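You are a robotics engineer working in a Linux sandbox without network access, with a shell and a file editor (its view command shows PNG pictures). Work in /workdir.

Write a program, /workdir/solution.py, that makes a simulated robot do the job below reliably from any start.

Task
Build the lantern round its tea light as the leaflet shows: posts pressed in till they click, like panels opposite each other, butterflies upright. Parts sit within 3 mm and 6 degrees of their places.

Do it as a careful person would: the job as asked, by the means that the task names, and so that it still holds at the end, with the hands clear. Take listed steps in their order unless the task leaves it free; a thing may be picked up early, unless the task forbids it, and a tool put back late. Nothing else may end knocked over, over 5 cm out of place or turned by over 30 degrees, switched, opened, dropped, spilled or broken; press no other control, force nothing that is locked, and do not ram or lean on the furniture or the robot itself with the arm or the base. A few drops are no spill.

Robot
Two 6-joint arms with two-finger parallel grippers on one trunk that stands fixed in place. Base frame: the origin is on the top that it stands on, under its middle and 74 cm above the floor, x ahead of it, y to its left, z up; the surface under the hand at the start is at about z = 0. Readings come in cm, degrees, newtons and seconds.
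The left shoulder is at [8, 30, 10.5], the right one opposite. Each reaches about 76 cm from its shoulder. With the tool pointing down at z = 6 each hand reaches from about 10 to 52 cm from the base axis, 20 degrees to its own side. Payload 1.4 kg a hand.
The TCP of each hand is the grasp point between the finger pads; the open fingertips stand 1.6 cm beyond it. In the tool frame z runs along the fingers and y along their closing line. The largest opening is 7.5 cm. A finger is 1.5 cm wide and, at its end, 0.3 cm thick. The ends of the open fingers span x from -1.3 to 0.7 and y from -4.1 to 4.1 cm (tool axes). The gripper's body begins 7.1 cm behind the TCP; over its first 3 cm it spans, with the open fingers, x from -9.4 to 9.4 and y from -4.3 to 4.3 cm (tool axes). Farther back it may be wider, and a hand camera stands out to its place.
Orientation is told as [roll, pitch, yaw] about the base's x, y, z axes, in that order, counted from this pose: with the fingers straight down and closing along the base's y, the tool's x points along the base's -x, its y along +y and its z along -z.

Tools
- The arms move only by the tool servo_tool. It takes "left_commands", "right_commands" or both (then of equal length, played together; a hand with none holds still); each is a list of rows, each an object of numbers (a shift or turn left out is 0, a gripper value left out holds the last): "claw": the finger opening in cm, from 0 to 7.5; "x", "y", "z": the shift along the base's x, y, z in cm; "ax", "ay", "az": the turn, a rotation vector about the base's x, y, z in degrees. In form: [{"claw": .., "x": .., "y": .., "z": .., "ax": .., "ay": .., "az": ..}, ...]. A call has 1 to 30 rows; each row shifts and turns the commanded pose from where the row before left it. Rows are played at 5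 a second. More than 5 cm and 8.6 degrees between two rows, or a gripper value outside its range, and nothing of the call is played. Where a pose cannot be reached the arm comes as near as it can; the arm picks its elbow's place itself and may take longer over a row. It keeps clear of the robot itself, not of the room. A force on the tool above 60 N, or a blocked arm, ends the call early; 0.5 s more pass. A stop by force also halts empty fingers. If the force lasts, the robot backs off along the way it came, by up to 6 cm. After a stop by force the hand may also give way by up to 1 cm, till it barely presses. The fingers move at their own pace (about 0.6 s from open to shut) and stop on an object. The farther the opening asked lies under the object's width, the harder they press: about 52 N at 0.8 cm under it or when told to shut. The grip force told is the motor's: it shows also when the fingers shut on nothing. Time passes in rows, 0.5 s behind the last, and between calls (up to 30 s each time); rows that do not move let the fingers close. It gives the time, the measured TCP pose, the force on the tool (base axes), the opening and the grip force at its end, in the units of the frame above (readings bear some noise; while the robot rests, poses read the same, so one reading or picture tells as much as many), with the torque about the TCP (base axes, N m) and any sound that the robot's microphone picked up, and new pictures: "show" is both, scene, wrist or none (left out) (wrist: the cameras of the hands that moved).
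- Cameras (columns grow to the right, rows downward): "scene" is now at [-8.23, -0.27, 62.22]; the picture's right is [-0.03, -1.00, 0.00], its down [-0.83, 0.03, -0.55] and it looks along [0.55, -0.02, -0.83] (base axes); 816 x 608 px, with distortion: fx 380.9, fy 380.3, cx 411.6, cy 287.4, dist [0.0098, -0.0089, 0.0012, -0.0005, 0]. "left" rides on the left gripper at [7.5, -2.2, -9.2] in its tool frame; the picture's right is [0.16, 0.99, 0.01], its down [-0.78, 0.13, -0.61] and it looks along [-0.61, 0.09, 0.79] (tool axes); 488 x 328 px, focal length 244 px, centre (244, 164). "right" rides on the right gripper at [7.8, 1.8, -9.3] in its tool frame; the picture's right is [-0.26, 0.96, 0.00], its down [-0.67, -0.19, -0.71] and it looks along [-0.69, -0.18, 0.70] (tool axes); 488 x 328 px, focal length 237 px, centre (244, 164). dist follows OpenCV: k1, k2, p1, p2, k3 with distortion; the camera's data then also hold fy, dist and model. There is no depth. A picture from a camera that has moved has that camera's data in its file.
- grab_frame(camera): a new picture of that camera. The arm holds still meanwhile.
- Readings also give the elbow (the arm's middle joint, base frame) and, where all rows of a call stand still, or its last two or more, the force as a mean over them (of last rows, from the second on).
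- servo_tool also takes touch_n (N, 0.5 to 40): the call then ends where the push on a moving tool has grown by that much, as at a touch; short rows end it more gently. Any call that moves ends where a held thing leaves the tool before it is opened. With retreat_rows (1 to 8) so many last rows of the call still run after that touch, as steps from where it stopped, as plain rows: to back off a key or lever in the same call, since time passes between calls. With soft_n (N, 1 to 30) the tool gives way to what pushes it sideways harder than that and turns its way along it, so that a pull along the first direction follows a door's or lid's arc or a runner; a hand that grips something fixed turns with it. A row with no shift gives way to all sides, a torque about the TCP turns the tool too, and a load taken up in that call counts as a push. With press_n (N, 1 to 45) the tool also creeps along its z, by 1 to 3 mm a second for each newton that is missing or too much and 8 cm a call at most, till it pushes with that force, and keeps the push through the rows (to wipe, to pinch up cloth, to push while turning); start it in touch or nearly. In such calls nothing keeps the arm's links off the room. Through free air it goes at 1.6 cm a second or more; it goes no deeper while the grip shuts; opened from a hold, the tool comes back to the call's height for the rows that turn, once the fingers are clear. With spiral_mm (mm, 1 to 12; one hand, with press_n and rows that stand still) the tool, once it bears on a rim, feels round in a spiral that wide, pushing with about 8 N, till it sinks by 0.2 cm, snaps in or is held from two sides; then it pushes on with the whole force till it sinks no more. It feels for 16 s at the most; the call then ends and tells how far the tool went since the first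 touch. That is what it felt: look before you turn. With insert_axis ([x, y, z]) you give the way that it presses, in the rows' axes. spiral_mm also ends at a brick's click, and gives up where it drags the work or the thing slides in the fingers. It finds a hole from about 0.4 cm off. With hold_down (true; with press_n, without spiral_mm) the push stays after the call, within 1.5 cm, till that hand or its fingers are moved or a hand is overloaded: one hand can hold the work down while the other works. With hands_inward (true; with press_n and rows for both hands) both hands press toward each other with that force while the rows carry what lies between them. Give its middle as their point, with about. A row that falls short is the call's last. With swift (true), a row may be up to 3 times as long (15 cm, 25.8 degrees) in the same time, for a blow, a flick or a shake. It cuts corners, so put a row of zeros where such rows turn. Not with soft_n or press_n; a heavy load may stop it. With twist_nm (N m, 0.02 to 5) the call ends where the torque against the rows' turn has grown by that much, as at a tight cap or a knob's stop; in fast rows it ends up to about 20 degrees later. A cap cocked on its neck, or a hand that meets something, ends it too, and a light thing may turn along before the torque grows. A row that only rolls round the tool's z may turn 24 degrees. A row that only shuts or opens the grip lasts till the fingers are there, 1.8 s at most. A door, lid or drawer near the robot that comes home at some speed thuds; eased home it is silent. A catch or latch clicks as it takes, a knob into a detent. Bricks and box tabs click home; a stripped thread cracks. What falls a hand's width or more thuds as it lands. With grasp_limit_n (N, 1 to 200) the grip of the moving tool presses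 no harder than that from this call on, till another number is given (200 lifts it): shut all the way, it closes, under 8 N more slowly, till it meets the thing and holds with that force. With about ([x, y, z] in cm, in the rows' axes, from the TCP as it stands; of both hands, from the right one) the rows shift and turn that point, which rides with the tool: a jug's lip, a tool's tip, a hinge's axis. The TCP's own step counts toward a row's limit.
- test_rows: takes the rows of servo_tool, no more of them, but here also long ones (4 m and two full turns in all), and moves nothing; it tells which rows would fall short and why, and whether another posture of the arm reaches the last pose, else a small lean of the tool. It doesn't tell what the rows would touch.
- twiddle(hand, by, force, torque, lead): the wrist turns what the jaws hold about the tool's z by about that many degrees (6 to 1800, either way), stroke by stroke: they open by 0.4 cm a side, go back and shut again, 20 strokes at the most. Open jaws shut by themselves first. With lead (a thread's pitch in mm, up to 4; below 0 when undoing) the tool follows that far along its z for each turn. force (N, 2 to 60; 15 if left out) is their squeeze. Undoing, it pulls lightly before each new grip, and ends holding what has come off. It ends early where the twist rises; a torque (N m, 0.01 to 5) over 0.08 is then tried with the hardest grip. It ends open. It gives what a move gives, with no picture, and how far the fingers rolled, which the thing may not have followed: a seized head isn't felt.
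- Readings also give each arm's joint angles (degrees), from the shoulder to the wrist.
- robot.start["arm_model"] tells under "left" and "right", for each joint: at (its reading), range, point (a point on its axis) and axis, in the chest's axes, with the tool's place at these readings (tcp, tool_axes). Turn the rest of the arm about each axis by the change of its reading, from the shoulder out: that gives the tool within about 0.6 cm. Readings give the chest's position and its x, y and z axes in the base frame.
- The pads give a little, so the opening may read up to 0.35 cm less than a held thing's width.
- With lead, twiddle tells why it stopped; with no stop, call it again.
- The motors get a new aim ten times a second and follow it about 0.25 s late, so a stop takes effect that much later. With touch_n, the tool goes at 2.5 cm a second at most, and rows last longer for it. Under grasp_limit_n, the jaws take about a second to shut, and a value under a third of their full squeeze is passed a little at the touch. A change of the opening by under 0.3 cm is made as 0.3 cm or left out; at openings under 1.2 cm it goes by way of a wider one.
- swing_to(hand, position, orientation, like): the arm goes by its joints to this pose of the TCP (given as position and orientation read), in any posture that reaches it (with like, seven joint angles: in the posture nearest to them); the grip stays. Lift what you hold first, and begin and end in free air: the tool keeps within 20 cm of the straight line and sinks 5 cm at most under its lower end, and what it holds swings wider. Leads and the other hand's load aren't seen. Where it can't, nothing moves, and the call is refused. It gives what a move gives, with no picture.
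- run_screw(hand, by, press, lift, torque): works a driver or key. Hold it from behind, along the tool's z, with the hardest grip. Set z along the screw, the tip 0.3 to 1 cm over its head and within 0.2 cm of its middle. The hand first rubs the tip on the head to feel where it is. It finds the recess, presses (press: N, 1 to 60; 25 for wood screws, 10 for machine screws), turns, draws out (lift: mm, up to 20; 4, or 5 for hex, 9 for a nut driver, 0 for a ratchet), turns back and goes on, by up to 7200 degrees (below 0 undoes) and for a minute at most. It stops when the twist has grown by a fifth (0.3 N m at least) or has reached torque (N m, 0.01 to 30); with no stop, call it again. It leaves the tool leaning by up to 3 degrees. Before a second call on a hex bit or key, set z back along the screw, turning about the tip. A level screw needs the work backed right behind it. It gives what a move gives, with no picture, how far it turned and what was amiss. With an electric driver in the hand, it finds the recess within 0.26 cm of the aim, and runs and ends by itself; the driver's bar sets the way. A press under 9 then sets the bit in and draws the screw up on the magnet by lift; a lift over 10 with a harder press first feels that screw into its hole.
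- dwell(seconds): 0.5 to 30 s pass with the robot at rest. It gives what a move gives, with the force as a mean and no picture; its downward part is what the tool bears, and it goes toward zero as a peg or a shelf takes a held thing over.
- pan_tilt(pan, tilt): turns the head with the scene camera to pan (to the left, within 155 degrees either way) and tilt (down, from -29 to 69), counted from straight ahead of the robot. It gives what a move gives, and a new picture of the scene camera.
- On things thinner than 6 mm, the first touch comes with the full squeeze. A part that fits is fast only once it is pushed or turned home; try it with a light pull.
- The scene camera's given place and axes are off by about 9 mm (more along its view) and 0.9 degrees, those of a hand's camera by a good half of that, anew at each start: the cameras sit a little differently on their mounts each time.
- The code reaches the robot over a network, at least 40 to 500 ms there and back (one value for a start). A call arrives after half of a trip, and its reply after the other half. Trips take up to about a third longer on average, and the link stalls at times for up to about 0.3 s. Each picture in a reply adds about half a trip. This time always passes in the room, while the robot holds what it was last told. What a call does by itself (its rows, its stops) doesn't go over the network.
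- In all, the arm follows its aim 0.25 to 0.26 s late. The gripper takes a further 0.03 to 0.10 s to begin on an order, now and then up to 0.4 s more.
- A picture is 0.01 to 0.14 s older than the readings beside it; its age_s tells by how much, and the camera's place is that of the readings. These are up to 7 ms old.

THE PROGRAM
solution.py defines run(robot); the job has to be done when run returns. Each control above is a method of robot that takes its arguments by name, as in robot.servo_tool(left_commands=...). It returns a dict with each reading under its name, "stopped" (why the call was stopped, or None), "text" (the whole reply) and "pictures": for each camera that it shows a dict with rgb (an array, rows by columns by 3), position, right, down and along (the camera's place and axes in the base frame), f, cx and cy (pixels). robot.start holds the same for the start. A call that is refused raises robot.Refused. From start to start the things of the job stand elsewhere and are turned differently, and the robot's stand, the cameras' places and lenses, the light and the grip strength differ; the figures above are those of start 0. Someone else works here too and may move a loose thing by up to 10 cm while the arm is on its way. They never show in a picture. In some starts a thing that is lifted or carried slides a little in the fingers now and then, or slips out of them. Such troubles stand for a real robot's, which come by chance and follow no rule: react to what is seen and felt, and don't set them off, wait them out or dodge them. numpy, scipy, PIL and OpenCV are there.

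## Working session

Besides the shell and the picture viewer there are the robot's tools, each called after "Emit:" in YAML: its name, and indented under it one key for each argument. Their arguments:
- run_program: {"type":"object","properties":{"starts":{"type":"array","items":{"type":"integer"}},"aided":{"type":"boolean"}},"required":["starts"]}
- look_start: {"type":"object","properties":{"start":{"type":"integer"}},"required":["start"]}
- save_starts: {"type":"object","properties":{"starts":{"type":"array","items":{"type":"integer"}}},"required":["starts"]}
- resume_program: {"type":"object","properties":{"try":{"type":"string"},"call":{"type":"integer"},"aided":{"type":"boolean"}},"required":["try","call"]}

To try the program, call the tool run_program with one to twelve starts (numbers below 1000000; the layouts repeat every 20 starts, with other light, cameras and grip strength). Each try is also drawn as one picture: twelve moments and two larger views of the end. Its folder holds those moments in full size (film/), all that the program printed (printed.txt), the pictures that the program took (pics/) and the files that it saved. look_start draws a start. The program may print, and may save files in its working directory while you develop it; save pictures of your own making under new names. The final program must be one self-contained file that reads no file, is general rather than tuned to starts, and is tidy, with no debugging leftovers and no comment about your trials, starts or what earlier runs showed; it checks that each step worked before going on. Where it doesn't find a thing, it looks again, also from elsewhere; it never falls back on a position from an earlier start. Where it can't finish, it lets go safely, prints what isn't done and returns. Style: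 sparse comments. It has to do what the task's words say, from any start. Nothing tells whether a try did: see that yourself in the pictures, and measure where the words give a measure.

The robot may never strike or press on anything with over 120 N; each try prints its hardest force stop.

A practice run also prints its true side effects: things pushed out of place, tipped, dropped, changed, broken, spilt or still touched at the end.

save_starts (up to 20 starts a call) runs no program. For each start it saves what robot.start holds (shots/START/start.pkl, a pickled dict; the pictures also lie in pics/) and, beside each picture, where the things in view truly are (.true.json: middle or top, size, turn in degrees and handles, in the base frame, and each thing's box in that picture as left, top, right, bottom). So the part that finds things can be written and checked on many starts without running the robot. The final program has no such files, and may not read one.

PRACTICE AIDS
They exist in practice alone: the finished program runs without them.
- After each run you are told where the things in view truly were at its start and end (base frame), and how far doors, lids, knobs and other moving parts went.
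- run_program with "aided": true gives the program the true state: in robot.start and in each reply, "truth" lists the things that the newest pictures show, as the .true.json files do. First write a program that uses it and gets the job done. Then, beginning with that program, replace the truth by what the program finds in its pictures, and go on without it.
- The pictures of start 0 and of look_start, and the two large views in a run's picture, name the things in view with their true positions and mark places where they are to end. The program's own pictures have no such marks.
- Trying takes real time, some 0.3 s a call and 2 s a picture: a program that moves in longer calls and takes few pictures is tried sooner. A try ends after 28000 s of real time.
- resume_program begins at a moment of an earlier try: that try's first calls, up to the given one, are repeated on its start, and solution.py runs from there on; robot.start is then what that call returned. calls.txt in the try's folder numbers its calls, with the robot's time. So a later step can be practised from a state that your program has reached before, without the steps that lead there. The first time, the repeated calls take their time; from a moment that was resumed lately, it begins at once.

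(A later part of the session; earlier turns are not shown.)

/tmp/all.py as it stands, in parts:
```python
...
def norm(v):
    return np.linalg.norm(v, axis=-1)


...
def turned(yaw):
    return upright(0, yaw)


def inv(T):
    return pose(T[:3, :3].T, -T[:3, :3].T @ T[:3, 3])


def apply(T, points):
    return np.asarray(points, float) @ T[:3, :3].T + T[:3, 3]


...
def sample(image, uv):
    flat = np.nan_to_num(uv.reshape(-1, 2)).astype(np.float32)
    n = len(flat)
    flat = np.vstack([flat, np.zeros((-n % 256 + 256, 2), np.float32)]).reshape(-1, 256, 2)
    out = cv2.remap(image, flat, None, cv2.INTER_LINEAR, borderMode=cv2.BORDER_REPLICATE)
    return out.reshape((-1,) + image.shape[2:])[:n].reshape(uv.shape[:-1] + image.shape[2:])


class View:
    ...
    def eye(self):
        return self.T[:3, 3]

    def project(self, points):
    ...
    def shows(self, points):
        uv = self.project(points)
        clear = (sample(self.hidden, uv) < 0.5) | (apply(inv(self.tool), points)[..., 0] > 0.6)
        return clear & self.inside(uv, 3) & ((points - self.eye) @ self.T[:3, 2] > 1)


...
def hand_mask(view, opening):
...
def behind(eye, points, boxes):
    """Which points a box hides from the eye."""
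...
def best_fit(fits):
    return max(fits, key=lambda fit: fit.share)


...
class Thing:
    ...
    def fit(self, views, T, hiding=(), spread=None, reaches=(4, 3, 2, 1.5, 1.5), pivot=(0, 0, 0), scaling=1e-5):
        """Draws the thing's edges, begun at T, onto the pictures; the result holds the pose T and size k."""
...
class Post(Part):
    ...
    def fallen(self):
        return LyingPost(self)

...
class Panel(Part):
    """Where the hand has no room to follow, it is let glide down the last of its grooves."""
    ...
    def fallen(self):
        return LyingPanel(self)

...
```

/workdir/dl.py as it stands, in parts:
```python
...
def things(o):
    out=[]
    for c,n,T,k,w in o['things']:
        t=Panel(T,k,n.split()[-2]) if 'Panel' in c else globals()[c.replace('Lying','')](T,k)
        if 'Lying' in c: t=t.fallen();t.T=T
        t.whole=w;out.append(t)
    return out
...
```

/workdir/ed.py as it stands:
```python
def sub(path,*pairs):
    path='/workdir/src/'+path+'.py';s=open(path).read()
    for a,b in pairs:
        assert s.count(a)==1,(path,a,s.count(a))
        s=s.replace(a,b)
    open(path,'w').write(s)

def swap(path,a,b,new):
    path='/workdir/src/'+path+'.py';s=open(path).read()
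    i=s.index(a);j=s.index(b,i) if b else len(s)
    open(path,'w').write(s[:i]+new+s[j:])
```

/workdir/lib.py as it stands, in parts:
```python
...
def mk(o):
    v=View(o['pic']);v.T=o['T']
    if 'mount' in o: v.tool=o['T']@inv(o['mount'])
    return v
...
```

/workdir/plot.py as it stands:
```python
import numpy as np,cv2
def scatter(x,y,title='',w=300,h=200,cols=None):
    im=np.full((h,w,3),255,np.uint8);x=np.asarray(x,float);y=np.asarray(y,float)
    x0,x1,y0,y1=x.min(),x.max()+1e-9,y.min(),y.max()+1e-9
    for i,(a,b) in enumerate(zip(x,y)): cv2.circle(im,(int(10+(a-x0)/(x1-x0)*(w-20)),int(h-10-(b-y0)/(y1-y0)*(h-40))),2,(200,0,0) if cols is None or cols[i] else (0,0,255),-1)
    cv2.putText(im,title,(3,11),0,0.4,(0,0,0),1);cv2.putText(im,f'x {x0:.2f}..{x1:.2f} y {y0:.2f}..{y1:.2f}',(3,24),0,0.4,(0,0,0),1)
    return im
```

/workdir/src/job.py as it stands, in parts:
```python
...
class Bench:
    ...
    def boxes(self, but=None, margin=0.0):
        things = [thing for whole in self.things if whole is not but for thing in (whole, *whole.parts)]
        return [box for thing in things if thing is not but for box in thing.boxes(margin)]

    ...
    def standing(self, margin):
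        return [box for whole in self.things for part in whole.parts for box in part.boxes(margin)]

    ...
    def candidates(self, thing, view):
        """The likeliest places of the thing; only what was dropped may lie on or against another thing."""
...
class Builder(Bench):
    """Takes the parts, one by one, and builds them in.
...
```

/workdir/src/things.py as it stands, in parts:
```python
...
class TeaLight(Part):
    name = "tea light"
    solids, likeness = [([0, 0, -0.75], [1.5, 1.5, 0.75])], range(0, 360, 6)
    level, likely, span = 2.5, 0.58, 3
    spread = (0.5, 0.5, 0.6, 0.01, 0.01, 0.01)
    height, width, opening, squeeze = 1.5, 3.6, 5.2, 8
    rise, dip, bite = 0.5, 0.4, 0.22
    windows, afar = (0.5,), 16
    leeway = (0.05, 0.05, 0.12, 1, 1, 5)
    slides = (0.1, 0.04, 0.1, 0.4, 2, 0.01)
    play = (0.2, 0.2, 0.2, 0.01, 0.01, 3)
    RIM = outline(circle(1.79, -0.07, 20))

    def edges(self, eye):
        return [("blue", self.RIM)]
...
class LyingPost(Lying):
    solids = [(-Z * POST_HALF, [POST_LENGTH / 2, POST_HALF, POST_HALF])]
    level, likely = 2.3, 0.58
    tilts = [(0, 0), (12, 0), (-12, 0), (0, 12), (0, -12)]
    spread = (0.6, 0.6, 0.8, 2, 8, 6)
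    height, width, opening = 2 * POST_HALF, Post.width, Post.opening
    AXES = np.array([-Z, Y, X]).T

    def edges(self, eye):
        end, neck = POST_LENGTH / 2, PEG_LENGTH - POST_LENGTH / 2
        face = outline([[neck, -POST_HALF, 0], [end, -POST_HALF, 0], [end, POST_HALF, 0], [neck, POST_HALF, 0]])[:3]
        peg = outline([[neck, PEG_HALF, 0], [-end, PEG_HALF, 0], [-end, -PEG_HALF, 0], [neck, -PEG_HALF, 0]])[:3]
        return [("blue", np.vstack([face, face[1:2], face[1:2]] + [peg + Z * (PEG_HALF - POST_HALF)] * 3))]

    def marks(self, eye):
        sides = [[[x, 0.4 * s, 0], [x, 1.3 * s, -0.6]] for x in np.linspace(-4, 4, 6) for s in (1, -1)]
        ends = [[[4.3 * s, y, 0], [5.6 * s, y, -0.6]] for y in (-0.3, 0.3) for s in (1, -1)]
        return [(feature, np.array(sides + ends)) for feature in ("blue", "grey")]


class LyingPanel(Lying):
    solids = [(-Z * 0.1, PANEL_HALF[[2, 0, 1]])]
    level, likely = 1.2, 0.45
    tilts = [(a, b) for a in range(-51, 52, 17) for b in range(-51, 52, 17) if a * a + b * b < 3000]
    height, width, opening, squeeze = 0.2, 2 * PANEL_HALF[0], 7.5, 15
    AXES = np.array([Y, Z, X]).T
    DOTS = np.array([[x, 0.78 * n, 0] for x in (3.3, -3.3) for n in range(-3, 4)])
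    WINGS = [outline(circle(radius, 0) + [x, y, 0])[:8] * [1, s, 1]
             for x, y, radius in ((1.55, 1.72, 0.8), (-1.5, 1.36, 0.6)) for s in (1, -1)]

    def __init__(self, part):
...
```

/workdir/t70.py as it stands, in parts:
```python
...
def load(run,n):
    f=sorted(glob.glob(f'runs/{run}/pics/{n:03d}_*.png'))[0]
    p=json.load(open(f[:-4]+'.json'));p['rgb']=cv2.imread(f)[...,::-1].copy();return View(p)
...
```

View /workdir/v/a.png

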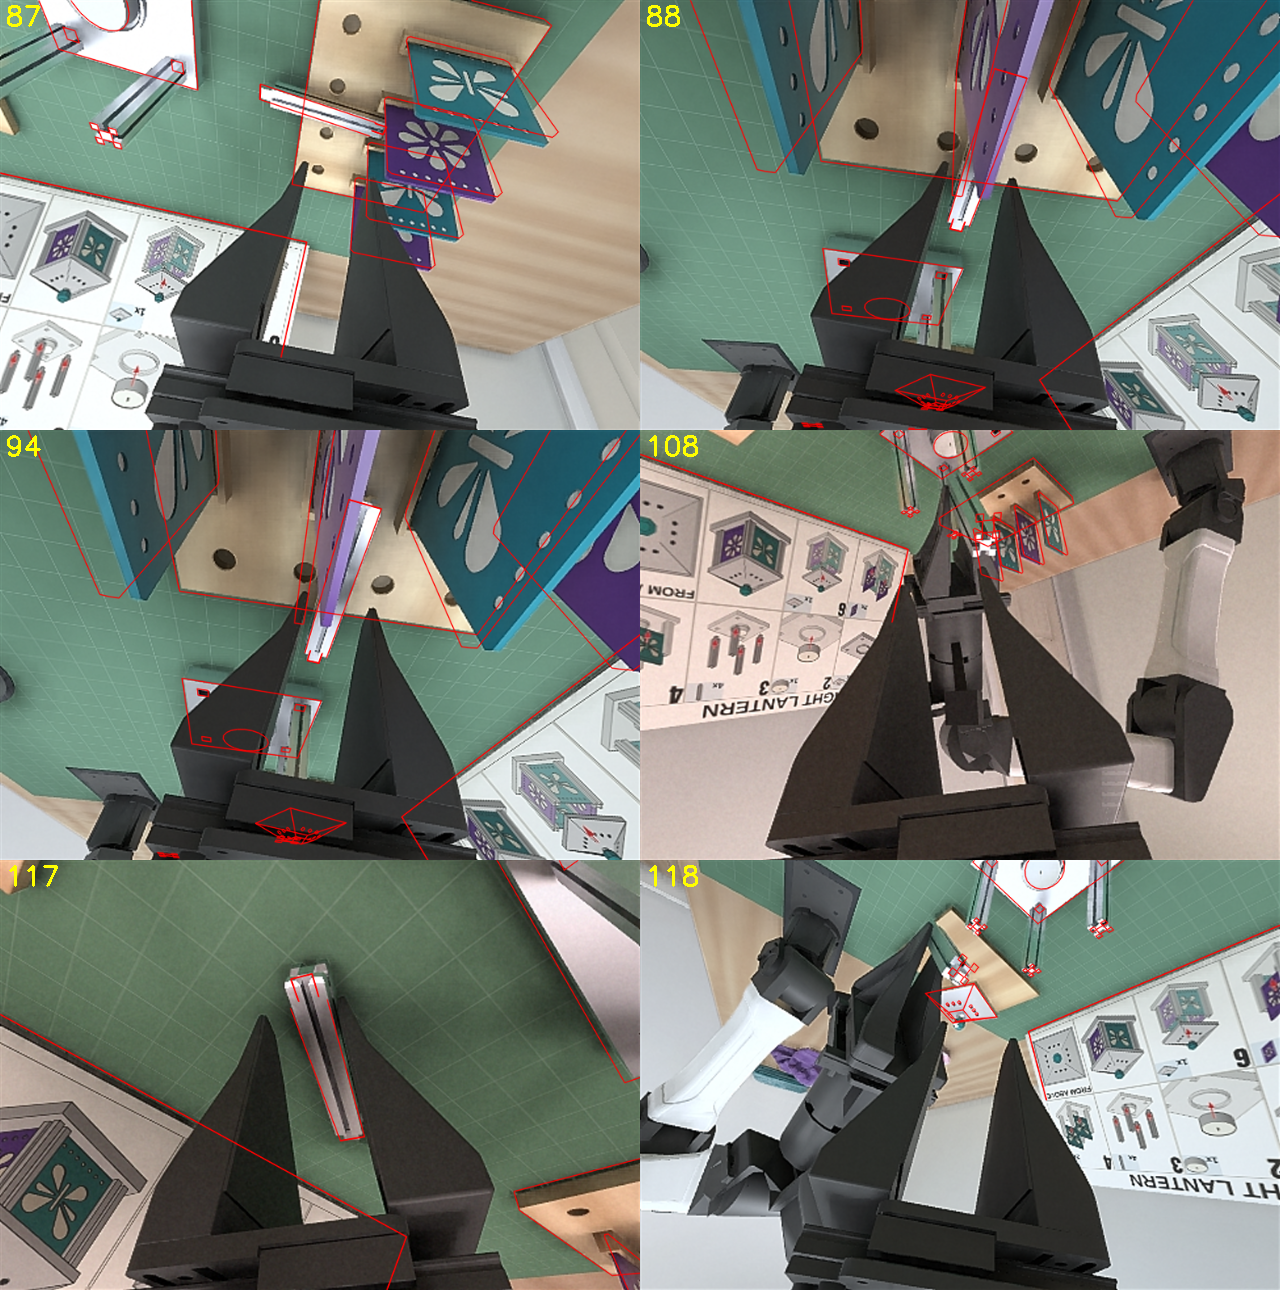

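```bash
cd /workdir && cat > t77.py <<'E'
from lib import *
import re
# collect triples of close views of fallen posts
S=[]
for d in sorted(glob.glob('runs/0*/out.txt')):
    txt=open(d).read()
    if 'spot fallen post' not in txt or not os.path.exists(d[:-7]+'log.pkl'): continue
    L=pickle.load(open(d[:-7]+'log.pkl','rb'));v=0;ev=[]
    lines=txt.split('\n')
    for i,l in enumerate(lines):
        if l.startswith('view'): v=int(l.split()[1])
        if l.startswith('spot fallen post'): ev.append((v,float(l.split()[3]),lines[i+1].startswith('stereo')))
    for j in range(len(ev)-2):
        if ev[j][1]>0.6 and not ev[j][2] and ev[j+1][0]==ev[j][0]+1 and ev[j+2][0]==ev[j][0]+2 and ev[j][0]+3<len(L):
            th=[t for t in L[ev[j][0]+3]['things'] if t[0]=='LyingPost'] or [t for t in L[ev[j][0]+2]['things'] if t[0]=='LyingPost']
            if th: S.append((d[5:-8],ev[j][0],th[0][2],th[0][3],[L[ev[j][0]+i] for i in range(3)]))
pickle.dump(S,open('lying.pkl','wb'));print(len(S),[(s[0],s[1]) for s in S])
E
python3 t77.py; sed -n 175,201p src/view.py; grep -n "def hand_mask" -A14 src/*.py | head -30; ./seg.sh 036_start145 20 47 track | cut -c1-230
```

```text
32 [('021_start0', 60), ('021_start3', 45), ('022_start12', 54), ('022_start17', 39), ('027_start1', 46), ('027_start12', 52), ('027_start14', 62), ('027_start14', 86), ('027_start3', 41), ('027_start3', 55), ('027_start7', 48), ('027_start7', 55), ('027_start9', 98), ('027_start9', 106), ('028_start88', 75), ('028_start88', 79), ('028_start88', 83), ('028_start88', 87), ('028_start88', 91), ('028_start88', 95), ('028_start88', 99), ('035_start147', 45), ('035_start147', 52), ('035_start147', 73), ('035_start147', 181), ('036_start140', 68), ('036_start140', 85), ('036_start140', 91), ('036_start140', 97), ('036_start140',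 103), ('036_start140', 113), ('036_start140', 125)]
            J = np.hstack([m, np.radians(far[:, None] * np.cross(d, m))]) * pixels[:, None]
            w = np.exp(-0.5 * (r / np.minimum(width, 0.17 * PITCH * pixels)) ** 2) * (PITCH * pixels > 5)
            H = (J.T * w) @ J
            T = nudge(T, np.linalg.solve(H + np.eye(6), -(J.T * w) @ r))
        wide = PITCH * pixels > 5
        hits = (np.abs(r) < 0.6) - 1.2 / (PITCH * pixels)
        share = min(hits[wide & (axis == k)].sum() / ((wide & (axis == k)).sum() + 60) for k in (0, 1))
        return T, H, share

    def locate(self, T):
        """The camera's pose in the mat's frame, begun from T, with its information; or None."""
        if not len(self.rays):
            return None
        found = self.refine(self.lock(T, 0.04))
        if found[2] < 0.6:
            other = [self.lock(T, 0.16, range(-10, 11, 2), 10)]
            for within in (10, 14, 20, 30, 180):
                other = self.refine(other[0], within)
            found = max(found, other, key=lambda f: f[2])
        found[0][:2, 3] = T[:2, 3] + wrap(found[0][:2, 3] - T[:2, 3], PITCH)
        return found if found[2] > 0.45 else None

    def heading(self):
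        n = self.normals @ self.view.T[:3, :3].T
        return np.degrees(np.angle(np.exp(4j * np.arctan2(n[:, 1], n[:, 0])).sum())) / 4


src/calib.py:27:def hand_mask(view, opening):
src/calib.py-28-    mask = np.zeros((view.h, view.w), np.uint8)
src/calib.py-29-    blade = np.array([[0.55, 0, 1.6], [0.55, 0.3, 1.6], [-0.5, 0, 1.6],
src/calib.py-30-                      [0.6, 0.75, -1.2], [-7.5, 0.4, -7], [0.6, 0, -7]])
src/calib.py-31-    heel = np.array([[0.6, 0.75, -1.2], [0.6, 2.4, -5], [0.7, 2.7, -7.2], [0.6, 0, -7], [0.6, 0, -1.2]])
src/calib.py-32-    parts = [part * [1, s, 1] + Y * s * opening / 2 for part in (blade, heel) for s in (1, -1)]
src/calib.py-33-    for part in parts + [[[0.9, y, z] for y in (-6.5, 6.5) for z in (-6.7, -12)]]:
src/calib.py-34-        cv2.fillConvexPoly(mask, cv2.convexHull(view.project(apply(view.tool, part)).round().astype(np.int32)), 1)
src/calib.py-35-    return grow(mask, 2).astype(np.float32)
src/calib.py-36-
src/calib.py-37-
src/calib.py-38-class Calibration:
src/calib.py-39-    """Joint offsets, camera mount, stand and wrist sag, filtered from the hand camera's true poses."""
src/calib.py-40-
src/calib.py-41-    SPREAD = np.r_[1.5, 0.6, 0.7, 3, 3, 3, [0.6] * 3, [0.4] * 3, 2.5, 2.5, 1, 0.3, 0.6, 1.5, 0.012, 0.012]

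20r slips 0.03 0.84 0.85; gauge 0.84 52 [0.06 0.03 0.07 0.02 -0.34 -0. ]; 
21r slips 0.03 0.86 0.65; gauge 0.86 54 [0.03 -0.03 -0.01 0.09 -1.3 0. ]; 
22r slips 0.03 0.9 0.89; gauge 0.9 56 [-0.01 -0. -0. -0.17 -0.37 0. ]; 
23r slips 0.03 0.9 0.9; gauge 0.9 57 [0. -0.01 -0. 0.06 -0.08 -0. ]; HOVER True False [0.87 0.52 2.81 2.12 -5.8 -15.34]; 
24r slips 0.03 0.88 0.85; gauge 0.88 53 [0. 0.01 -0.02 -0.04 0.33 0. ]; DIP tea light 0 [-0.93 0.07 -2.01 -2.43 13.29 -16.66] [1.8 1.5 3.2]; 
25r slips 0.03 0.9 0.87; gauge 0.9 54 [-0. -0. 0.02 0.01 -0.26 -0. ]; 
26r slips 0.03 0.92 0.89; gauge 0.92 56 [-0. -0.01 -0.01 -0. 0.04 0. ]; HOVER True False [1.23 0.24 1.77 -0.88 1. -9.29]; 
27r slips 0.03 0.87 0.87; gauge 0.87 54 [-0. 0.02 0. 0.02 0.04 -0. ]; DIP tea light 1 [-0.36 -0.1 -1.71 -5.88 16.23 -9.46] [0.8 0.1 2.6]; 
28r slips 0.03 0.92 0.87; gauge 0.92 56 [0.01 -0.02 -0.01 -0.01 0.01 0. ]; HOVER True False [1.18 0.57 2.6 -1.43 2.08 -10.98]; 
29r slips 0.03 0.85 0.87; gauge 0.85 53 [-0. 0.02 0.01 0.02 0.08 -0. ]; DIP tea light 2 [-0.79 0.16 -1.7 -5.65 17.97 -12.21] [3.2 0.6 2.4]; 
30r slips 0.03 0.89 0.87; gauge 0.89 55 [-0.01 0.02 0.01 0.06 1.8 -0. ]; 
31r slips 0.03 0.79 0.63; gauge 0.79 49 [0.01 -0.02 -0. 0.04 -1.07 0. ]; 
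32r slips 0.03 0.9 0.84; gauge 0.9 55 [-0. -0.02 -0.02 -0.17 -0.85 0. ]; HOVER True False [0.64 -0.88 1.96 -6.2 -3.34 -1.98]; 
33r slips 0.03 0.89 0.85; gauge 0.89 55 [-0. 0.03 0.01 0.08 0.05 -0. ]; DIP tea light 3 [-0.87 -0.85 -1.78 -10.04 12.2 -2.14] [1.7 1. 3.2]; 
34r slips 0.03 0.92 0.9; gauge 0.92 56 [0. -0.03 0. -0.01 0.14 0. ]; 
35r slips 0.03 0.92 0.9; gauge 0.92 56 [0.01 -0. -0.01 0.02 -0.06 -0. ]; HOVER True False [0.06 1.47 2.99 -0.31 10.85 19.27]; 
36r slips 0.03 0.89 0.89; gauge 0.89 54 [0.01 0.01 0.01 0.07 1.08 -0. ]; DIP tea light 4 [-1.39 0.38 -1.37 -8.56 42.61 19.25] [1.4 -0.3 1.3]; 
37r slips 0.03 0.92 0.9; gauge 0.92 56 [-0. -0.01 0. -0.1 -0.41 0. ]; HOVER True False [1.84 -0.11 2.29 -3.26 -1.09 8.05]; 
38r slips 0.03 0.87 0.84; gauge 0.87 53 [-0. 0.01 -0. 0.03 0.17 -0. ]; DIP tea light 5 [0.05 -0.65 -1.66 -8.72 17.4 8.31] [1.1 0.2 1.3]; 
39r slips 0.03 0.83 0.87; gauge 0.87 52 [-0.04 0.04 0.11 0.1 3.89 -0.01]; 
40r slips 0.03 0.8 0.79; gauge 0.8 49 [0.06 -0.04 -0.13 -0.09 -3.06 0.01]; 
41r slips 0.03 0.9 0.89; gauge 0.9 55 [0. -0.01 0.01 -0.06 -1.03 0. ]; HOVER True False [-0.44 -0.73 2.44 -3.04 -7.58 -5.62]; 
42r slips 0.03 0.9 0.9; gauge 0.9 53 [0.03 0.01 -0.01 0.06 2.35 -0. ]; DIP tea light 6 [-1.06 -0.58 -2.11 -5.34 24.97 -5.69] [2. 1.5 2.2]; 
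43r slips 0.03 0.86 0.72; gauge 0.86 51 [-0. -0.01 0. 0.01 -0.01 0. ]; 
44r slips 0.03 0.81 0.69; gauge 0.81 48 [0. -0. 0. 0.01 -0.06 0. ]; HOVER True False [1.01 1.39 2.4 1.99 0.32 -3.54]; 
45r slips 0.03 0.86 0.89; gauge 0.86 51 [-0. 0.01 -0. 0.01 0.1 0. ]; DIP tea light 7 [-0.71 0.22 -2.25 -3.54 13.39 -3.05] [1.1 -0.2 1.9]; lower -0.35 0.21 [3.4 3. 4.5]; 
46r SEATED tea light None 0.84 56 [-0.1 0.08 0.04 0. -0. -0.35]; 
```

```bash
cd /workdir && cat > t78.py <<'E'
import glob,re
num=lambda l:[float(x) for x in re.findall(r'-?\d+\.?\d*',l)]
out=[]
for d in sorted(glob.glob('runs/0[23]*/out.txt')):
    if d<'runs/023': continue
    o='';n=0
    for l in open(d):
        g=num(l)
        if l.startswith('PLAN tea'): o+=f' L{g[-1]:.0f}'
        if l.startswith('DIP tea'): o+=f' {-g[3]/10:.2f}';n+=1
        if l.startswith('lower'): o+=f' lo{0.5-g[1]:.2f}'
        if l.startswith('DONE'): break
    out.append((n,d[5:8]+d[14:-8]+o))
print(' | '.join(o for n,o in out if n==1));print('\n'.join(o for n,o in out if n>1))
E
python3 t78.py
cat > t79.py <<'E'
from lib import *
from multiprocessing import Pool
cv2.setNumThreads(1)
S=pickle.load(open('lying.pkl','rb'))
def mkh(o):
    v=mk(o);T=v.T;v.T,v.tool=o['mount'],np.eye(4);v.hidden=hand_mask(v,o['open']);v.T=T;v.tool=T@inv(o['mount']);return v
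def hid(o):
    return [b for c,n,T,k,w in o['things'] if n!=w for b in (Panel(T,k,'teal') if c=='Panel' else {'Post':Post,'TeaLight':TeaLight,'Roof':Roof}[c](T,k)).boxes(0.05)]
def one(s):
    r,i,T,k,os_=s;L=Post(T,k).fallen();L.T=T;vs=[mkh(o) for o in os_];h=hid(os_[0])
    fits=[L.fit(vs,T@turned(y),h,reaches=L.reaches) for y in (0,180)]
    sing=[[L.fit([v],f.T,h,reaches=(2,1.5)).share for f in fits] for v in vs]
    b=best_fit(fits);ev=[]
    for v in vs:
        e=[]
        for sg in (1,-1):
            x=sg*np.linspace(4.05,4.6,6);P=apply(b.T,(np.array([[0,y,0] for y in (-0.45,0,0.45)])+x[:,None,None]*X)*k)
            li=sample(v.light,v.project(P));e.append((li[:,::2]-li[:,1:2]).mean())
        ev.append(e[0]-e[1])
    return f'{r} {i} joint {fits[0].share:.2f} {fits[1].share:.2f} single {np.diff(sing)[:,0]*-1} groove(best) {np.array(ev)}',b.T
if __name__=='__main__':
    R=Pool(2).map(one,S);print('\n'.join(r[0] for r in R))
    ims=[]
    for s,(_,T) in zip(S,R):
        v=mk(s[4][0]);g=np.stack(np.meshgrid(np.linspace(-6,6,300),np.linspace(1.5,-1.5,75),[0]),-1)[:,:,0]
        ims.append(sample(v.colour,v.project(apply(T,g)))[...,::-1].astype(np.uint8))
    cv2.imwrite('v/a.png',np.vstack([np.hstack(ims[i:i+4]) for i in range(0,32,4)]))
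E
python3 t79.py
```

```text
02372 L3 0.36 lo0.43 | 02373 L3 0.32 lo0.42 | 02374 L3 0.28 lo0.40 | 02375 L3 0.34 lo0.43 | 02376 L3 0.33 lo0.37 | 02377 L3 0.33 lo0.38 | 02380 L3 0.30 lo0.43 | 02381 L3 0.31 lo0.39 | 02382 L3 0.27 lo0.33 | 02383 L3 0.32 lo0.42 | 02385 L-16 0.23 lo0.36 | 0271 L3 0.32 lo0.43 | 02712 L3 L3 0.30 lo0.37 | 02714 L3 0.34 lo0.38 | 0273 L3 0.30 lo0.38 | 0277 L3 L3 0.30 lo0.40 | 0279 L3 L3 0.30 lo0.33 | 02884 L3 0.30 lo0.39 | 02886 L3 0.40 lo0.43 | 02887 L3 0.38 lo0.48 | 02888 L-7 0.35 lo0.51 | 02891 L3 0.35 lo0.42 | 02892 L3 0.34 lo0.37 | 02893 L3 0.33 lo0.44 | 02894 L3 0.28 lo0.34 | 02895 L3 0.28 lo0.41 | 02896 L3 0.33 lo0.37 | 02987 L3 0.34 lo0.47 | 02989 L3 0.34 lo0.44 | 02990 L3 0.31 lo0.46 | 02996 L3 0.33 lo0.36 | 030100 L3 0.33 lo0.37 | 030101 L3 0.33 lo0.41 | 030102 L3 0.31 lo0.39 | 030103 L3 0.26 lo0.32 | 030104 L3 L3 0.36 lo0.47 | 030105 L-7 2.13 lo1.52 lo0.93 | 030106 L3 0.33 lo0.42 | 030107 L3 0.35 lo0.43 | 030108 L-7 0.39 lo0.41 | 030109 L3 0.34 lo0.40 | 030110 L3 0.34 lo0.35 | 03097 L3 0.38 lo0.47 | 035147 L3 0.30 lo0.35 | 036136 L3 0.33 lo0.46 | 036140 L3 0.33 lo0.44 | 036141 L3 0.28 lo0.38 | 036142 L3 0.37 lo0.44 | 036147 L3 0.35 lo0.42
02889 L3 0.38 lo0.42 L3 L3 0.41 lo0.42 L3 0.31 lo0.31 L3 L3 0.35 lo0.39
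02984 L3 0.22 0.21 0.23 lo0.29
036145 L-7 L-16 0.20 0.17 0.17 0.18 0.14 0.17 0.21 0.23 lo0.29
021_start0 60 joint 0.86 0.85 single [ 0.08 -0.08  0.1 ] groove(best) [-0.59 -0.48 -0.54]
021_start3 45 joint 0.90 0.91 single [0.09 0.08 0.06] groove(best) [-0.8  -0.55 -0.87]
022_start12 54 joint 0.96 0.82 single [ 0.09 -0.07  0.1 ] groove(best) [0.72 0.52 0.78]
022_start17 39 joint 0.92 0.83 single [0.07 0.04 0.08] groove(best) [0.95 0.37 0.73]
027_start1 46 joint 0.96 0.89 single [0.09 0.05 0.1 ] groove(best) [0.67 0.26 0.78]
027_start12 52 joint 0.96 0.91 single [0.09 0.05 0.09] groove(best) [0.85 0.6  0.76]
027_start14 62 joint 0.77 0.74 single [-0.03  0.13 -0.05] groove(best) [0.25 0.2  0.14]
027_start14 86 joint 0.95 0.89 single [0.09 0.07 0.09] groove(best) [1.02 0.88 0.88]
027_start3 41 joint 0.88 0.90 single [0.09 0.09 0.09] groove(best) [-0.7  -0.74 -0.71]
027_start3 55 joint 0.90 0.90 single [0.09 0.1  0.07] groove(best) [0.65 0.57 0.74]
027_start7 48 joint 0.84 0.88 single [0.11 0.14 0.1 ] groove(best) [-0.74 -0.48 -0.59]
027_start7 55 joint 0.87 0.85 single [0.11 0.12 0.1 ] groove(best) [0.76 0.13 0.63]
027_start9 98 joint 0.86 0.88 single [0.13 0.11 0.1 ] groove(best) [-0.85 -0.98 -1.03]
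027_start9 106 joint 0.88 0.90 single [0.07 0.08 0.12] groove(best) [-0.88 -0.58 -0.8 ]
028_start88 75 joint 0.85 0.92 single [ 0.04 -0.06  0.06] groove(best) [0.48 0.52 0.5 ]
028_start88 79 joint 0.88 0.93 single [ 0.02 -0.06  0.06] groove(best) [0.49 0.52 0.49]
028_start88 83 joint 0.89 0.90 single [ 0.04 -0.03  0.08] groove(best) [0.47 0.49 0.47]
028_start88 87 joint 0.82 0.90 single [ 0.03 -0.03  0.06] groove(best) [0.5  0.46 0.48]
028_start88 91 joint 0.89 0.92 single [ 0.01 -0.03  0.06] groove(best) [0.54 0.54 0.45]
028_start88 95 joint 0.88 0.92 single [ 0.02 -0.07  0.08] groove(best) [0.52 0.52 0.48]
028_start88 99 joint 0.89 0.92 single [ 0.09 -0.    0.03] groove(best) [0.45 0.52 0.48]
035_start147 45 joint 0.93 0.87 single [0.09 0.08 0.1 ] groove(best) [0.94 0.9  0.91]
035_start147 52 joint 0.93 0.87 single [0.09 0.09 0.09] groove(best) [1.01 1.29 1.03]
035_start147 73 joint 0.96 0.88 single [0.05 0.06 0.07] groove(best) [0.58 0.6  0.49]
035_start147 181 joint 0.88 0.89 single [0.06 0.05 0.06] groove(best) [-0.92 -0.64 -0.95]
036_start140 68 joint 0.89 0.88 single [ 0.09 -0.02  0.06] groove(best) [0.69 0.75 0.92]
036_start140 85 joint 0.84 0.83 single [ 0.05  0.01 -0.03] groove(best) [0.95 0.63 1.01]
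036_start140 91 joint 0.87 0.82 single [0.02 0.05 0.03] groove(best) [0.75 0.55 1.17]
036_start140 97 joint 0.89 0.82 single [ 0.09 -0.    0.08] groove(best) [0.75 0.65 1.13]
036_start140 103 joint 0.88 0.81 single [0.08 0.07 0.05] groove(best) [0.61 0.47 1.01]
036_start140 113 joint 0.84 0.90 single [ 0.09 -0.06  0.09] groove(best) [0.75 0.87 0.83]
036_start140 125 joint 0.96 0.88 single [0.07 0.07 0.04] groove(best) [0.89 0.95 0.73]
```

View /workdir/v/a.png

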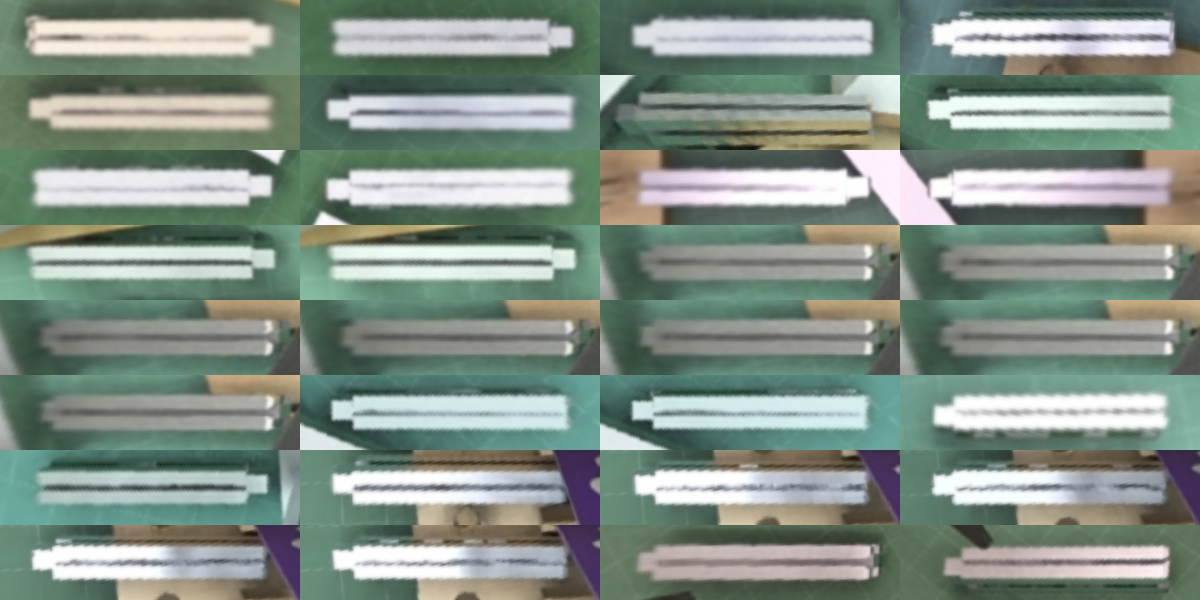

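```bash
cd /workdir && cat > /tmp/e.py <<'E'
import sys;sys.path.insert(0,'/workdir')
from ed import *
sub('things',('rise, dip, bite = 0.5, 0.4, 0.22','rise, dip, bite = 0.5, 0.4, 0.12'),
('''    AXES = np.array([-Z, Y, X]).T

''','''    topward = np.zeros(3)
    AXES = np.array([-Z, Y, X]).T
    ENDS = np.array([[[[s * x, y, 0] for y in (-0.45, 0, 0.45)] for x in np.linspace(4.05, 4.6, 6)] for s in (1, -1)])

'''),
('''        return [(feature, np.array(sides + ends)) for feature in ("blue", "grey")]
''','''        return [(feature, np.array(sides + ends)) for feature in ("blue", "grey")]

    def spot(self, view, span, hiding):
        """Its peg is bright in the middle, and its grooved top at the sides; the latest views count the most."""
        found = super().spot(view, span, hiding)
        ends = apply(self.T, self.ENDS * self.k)
        if found and view.shows(ends).all() and not behind(view.eye, ends.reshape(-1, 3), hiding).any():
            top, peg = sample(view.light, view.project(ends)).mean(1) @ [1, -2, 1]
            self.topward = 0.7 * self.topward + (top - peg) * self.T[:3, 0]
        if self.topward @ self.T[:3, 0] < 0:
            self.T = self.T @ turned(180)
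        return found
'''))
E
python3 /tmp/e.py
cat > t80.py <<'E'
from t79 import *
CL={c.__name__:c for c in (Leaflet,Lantern,Rack,Post,TeaLight,Roof)}
def bench(o):
    b=Builder.__new__(Builder);b.things=[]
    for c,n,T,k,w in o['things']:
        if 'Lying' in c: continue
        t=Panel(T,k,n.split()[0]) if c=='Panel' else CL[c](T,k)
        (b.things if n==w else b.things[-1].parts).append(t)
    return b
def job(a):
    r,i,o,T,k=a;b=bench(o);v=mkh(o) if 'mount' in o else mk(o);L=Post(T,k).fallen();L.likely=0.3
    sc=[];globals()['trace'].__globals__['trace']=lambda *a:sc.append(a)
    C=b.candidates(L,v);out=[]
    for (s,*_),P in zip(sc[0][2],C):
        L.T=P;sc2=len(sc);L.spot(v,1.5,b.standing(0.05));sh,cnt=sc[sc2][2:4]
        out.append((norm((L.T-T)[:2,3])<2.5,s,sh,cnt,'mount' in o,r,i,norm((P-T)[:2,3])))
    return out
if __name__=='__main__':
    J=[]
    for r,i,T,k,_ in S:
        if (r,i) in [('028_start88',x) for x in range(76,200)]+[('036_start140',x) for x in (91,97,103)]: continue
        L=pickle.load(open(f'runs/{r}/log.pkl','rb'))
        idx=[i-1,i+1] if (r,i)!=('035_start147',181) else [*range(95,104),*range(118,127)]
        if (r,i)==('035_start147',45): idx=[44,*range(31,44,2)]
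        if (r,i)==('036_start140',68): idx=list(range(62,68))
        J+=[(r,j,L[j],T,k) for j in idx]
    R=sum(Pool(2).map(job,J),[])
    for hand in (False,True):
        print('hand' if hand else 'scene')
        print(' true ',' '.join(f'{s:.2f}/{sh:.2f}/{c}' for t,s,sh,c,h,*_ in sorted(R,key=lambda r:r[1]) if t and h==hand))
        print(' false',' '.join(f'{s:.2f}/{sh:.2f}/{c}({d:.0f})' for t,s,sh,c,h,r,i,d in sorted(R,key=lambda r:-r[2]) if not t and h==hand and sh>0.5),sum(not r[0] and r[4]==hand for r in R))
E
time python3 t80.py
```

```text
scene
 true  0.37/0.93/37 0.40/0.83/64 0.40/0.95/57 0.44/0.73/45 0.52/0.94/49 0.52/0.94/44 0.53/0.94/44 0.54/0.94/49 0.55/0.94/49 0.56/0.94/48 0.57/0.94/45 0.57/0.94/45 0.57/0.93/40 0.58/0.95/58 0.59/0.96/75 0.59/0.95/53 0.60/0.93/39 0.63/0.91/53 0.65/0.94/46 0.66/0.94/47 0.66/0.95/57 0.68/0.94/47 0.70/0.91/58 0.70/0.95/57 0.72/0.95/60 0.72/0.96/64 0.73/0.93/43
 false 0.41/0.77/49(31) 0.48/0.76/38(18) 0.36/0.74/34(38) 0.41/0.73/40(31) 0.40/0.73/40(52) 0.40/0.73/40(52) 0.40/0.73/40(52) 0.41/0.73/40(52) 0.40/0.73/37(51) 0.37/0.70/37(11) 0.42/0.69/45(7) 0.39/0.69/36(8) 0.43/0.69/42(17) 0.38/0.69/33(39) 0.39/0.68/36(8) 0.40/0.68/36(20) 0.38/0.68/36(11) 0.41/0.68/42(6) 0.45/0.68/42(17) 0.47/0.68/46(19) 0.49/0.67/38(14) 0.46/0.67/40(10) 0.46/0.67/40(10) 0.46/0.67/34(13) 0.45/0.66/43(10) 0.39/0.66/31(19) 0.38/0.66/31(19) 0.44/0.65/36(11) 0.49/0.65/36(17) 0.48/0.65/36(17) 0.53/0.65/43(13) 0.44/0.65/33(19) 0.43/0.64/51(3) 0.40/0.64/35(3) 0.45/0.64/54(11) 0.48/0.64/47(10) 0.48/0.63/33(11) 0.49/0.63/33(11) 0.45/0.63/31(18) 0.42/0.63/44(11) 0.42/0.62/30(5) 0.43/0.62/43(11) 0.37/0.62/33(15) 0.50/0.62/36(18) 0.49/0.62/36(13) 0.42/0.62/31(17) 0.49/0.62/40(11) 0.49/0.62/40(12) 0.40/0.61/34(8) 0.41/0.61/34(8) 0.47/0.61/37(17) 0.42/0.60/29(5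) 0.37/0.59/32(15) 0.38/0.59/32(15) 0.47/0.59/39(3) 0.46/0.58/31(24) 0.47/0.58/29(23) 0.47/0.58/29(18) 0.48/0.58/29(18) 0.33/0.58/22(26) 0.37/0.58/22(25) 0.45/0.57/46(31) 0.46/0.57/31(23) 0.41/0.57/25(21) 0.42/0.57/25(21) 0.39/0.57/34(9) 0.47/0.56/28(30) 0.38/0.56/28(16) 0.42/0.52/24(4) 0.39/0.52/26(17) 0.48/0.52/27(38) 0.48/0.52/27(23) 0.41/0.51/23(21) 0.47/0.51/24(22) 81
hand
 true  0.32/0.81/92 0.32/0.77/40 0.33/0.69/46 0.34/0.85/51 0.34/0.67/74 0.35/0.81/92 0.35/0.39/21 0.35/0.66/71 0.36/0.61/63 0.36/0.96/96 0.36/0.75/82 0.36/0.69/54 0.37/0.82/85 0.38/0.62/45 0.39/0.94/45 0.39/0.72/63 0.39/0.69/46 0.39/0.95/59 0.40/0.90/94 0.40/0.93/52 0.40/0.78/31 0.40/0.24/9 0.40/0.84/95 0.40/0.89/101 0.41/0.92/35 0.42/0.72/83 0.42/0.92/73 0.42/0.95/56 0.44/0.84/82 0.44/0.70/79 0.44/0.77/80 0.45/0.72/74 0.45/0.18/11 0.47/0.97/110 0.47/0.97/110 0.48/0.96/67 0.51/0.92/104 0.52/0.87/77 0.55/0.95/102 0.57/0.97/88 0.58/0.94/98 0.58/0.97/104 0.59/0.94/92 0.59/0.95/102 0.61/0.95/99 0.62/0.88/99 0.62/0.94/96 0.63/0.92/101 0.63/0.90/99 0.64/0.97/104 0.67/0.92/96 0.71/0.93/100 0.73/0.97/104 0.73/0.97/107 0.74/0.97/107
 false 0.47/0.91/42(29) 0.38/0.89/49(9) 0.31/0.88/42(21) 0.30/0.85/33(26) 0.33/0.84/32(26) 0.45/0.83/39(29) 0.29/0.83/34(28) 0.30/0.79/37(21) 0.40/0.76/74(6) 0.29/0.73/19(14) 0.41/0.71/45(5) 0.37/0.71/74(10) 0.30/0.70/19(14) 0.35/0.70/51(14) 0.43/0.70/60(15) 0.46/0.70/69(4) 0.40/0.69/63(14) 0.41/0.69/46(10) 0.47/0.69/70(7) 0.31/0.69/37(20) 0.48/0.68/76(11) 0.49/0.68/78(4) 0.44/0.68/65(4) 0.44/0.68/62(4) 0.33/0.68/89(10) 0.46/0.68/52(10) 0.44/0.68/52(10) 0.39/0.67/56(24) 0.39/0.67/56(24) 0.49/0.67/62(15) 0.50/0.67/62(15) 0.51/0.67/64(4) 0.32/0.67/33(20) 0.30/0.67/33(6) 0.44/0.67/51(18) 0.31/0.67/61(20) 0.49/0.67/62(10) 0.45/0.67/68(4) 0.36/0.67/68(15) 0.33/0.66/85(10) 0.45/0.66/71(17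) 0.43/0.66/39(21) 0.54/0.65/74(12) 0.37/0.65/47(15) 0.43/0.65/45(21) 0.42/0.65/58(7) 0.41/0.65/42(21) 0.47/0.64/69(12) 0.48/0.64/65(6) 0.33/0.64/45(16) 0.45/0.64/53(11) 0.40/0.63/64(4) 0.38/0.63/63(4) 0.30/0.63/44(16) 0.38/0.62/45(15) 0.45/0.62/58(10) 0.51/0.62/57(10) 0.30/0.61/33(20) 0.39/0.61/45(10) 0.48/0.61/65(7) 0.30/0.61/63(21) 0.43/0.60/62(7) 0.32/0.60/62(21) 0.41/0.60/50(8) 0.36/0.60/25(17) 0.29/0.60/50(28) 0.43/0.59/47(17) 0.39/0.59/65(17) 0.42/0.58/59(15) 0.35/0.58/59(15) 0.39/0.58/49(8) 0.40/0.57/23(30) 0.30/0.57/46(7) 0.32/0.57/68(4) 0.37/0.57/29(17) 0.35/0.57/47(10) 0.39/0.56/62(5) 0.44/0.56/47(16) 0.44/0.56/58(5) 0.29/0.55/46(27) 0.38/0.55/65(25) 0.35/0.54/56(20) 0.32/0.54/51(15) 0.41/0.54/39(23) 0.42/0.54/39(24) 0.36/0.54/33(21) 0.42/0.53/49(5) 0.45/0.53/41(17) 0.44/0.53/26(36) 0.38/0.52/34(55) 0.37/0.51/44(21) 111
real	0m41.942s
user	1m15.360s
sys	0m1.186s
```

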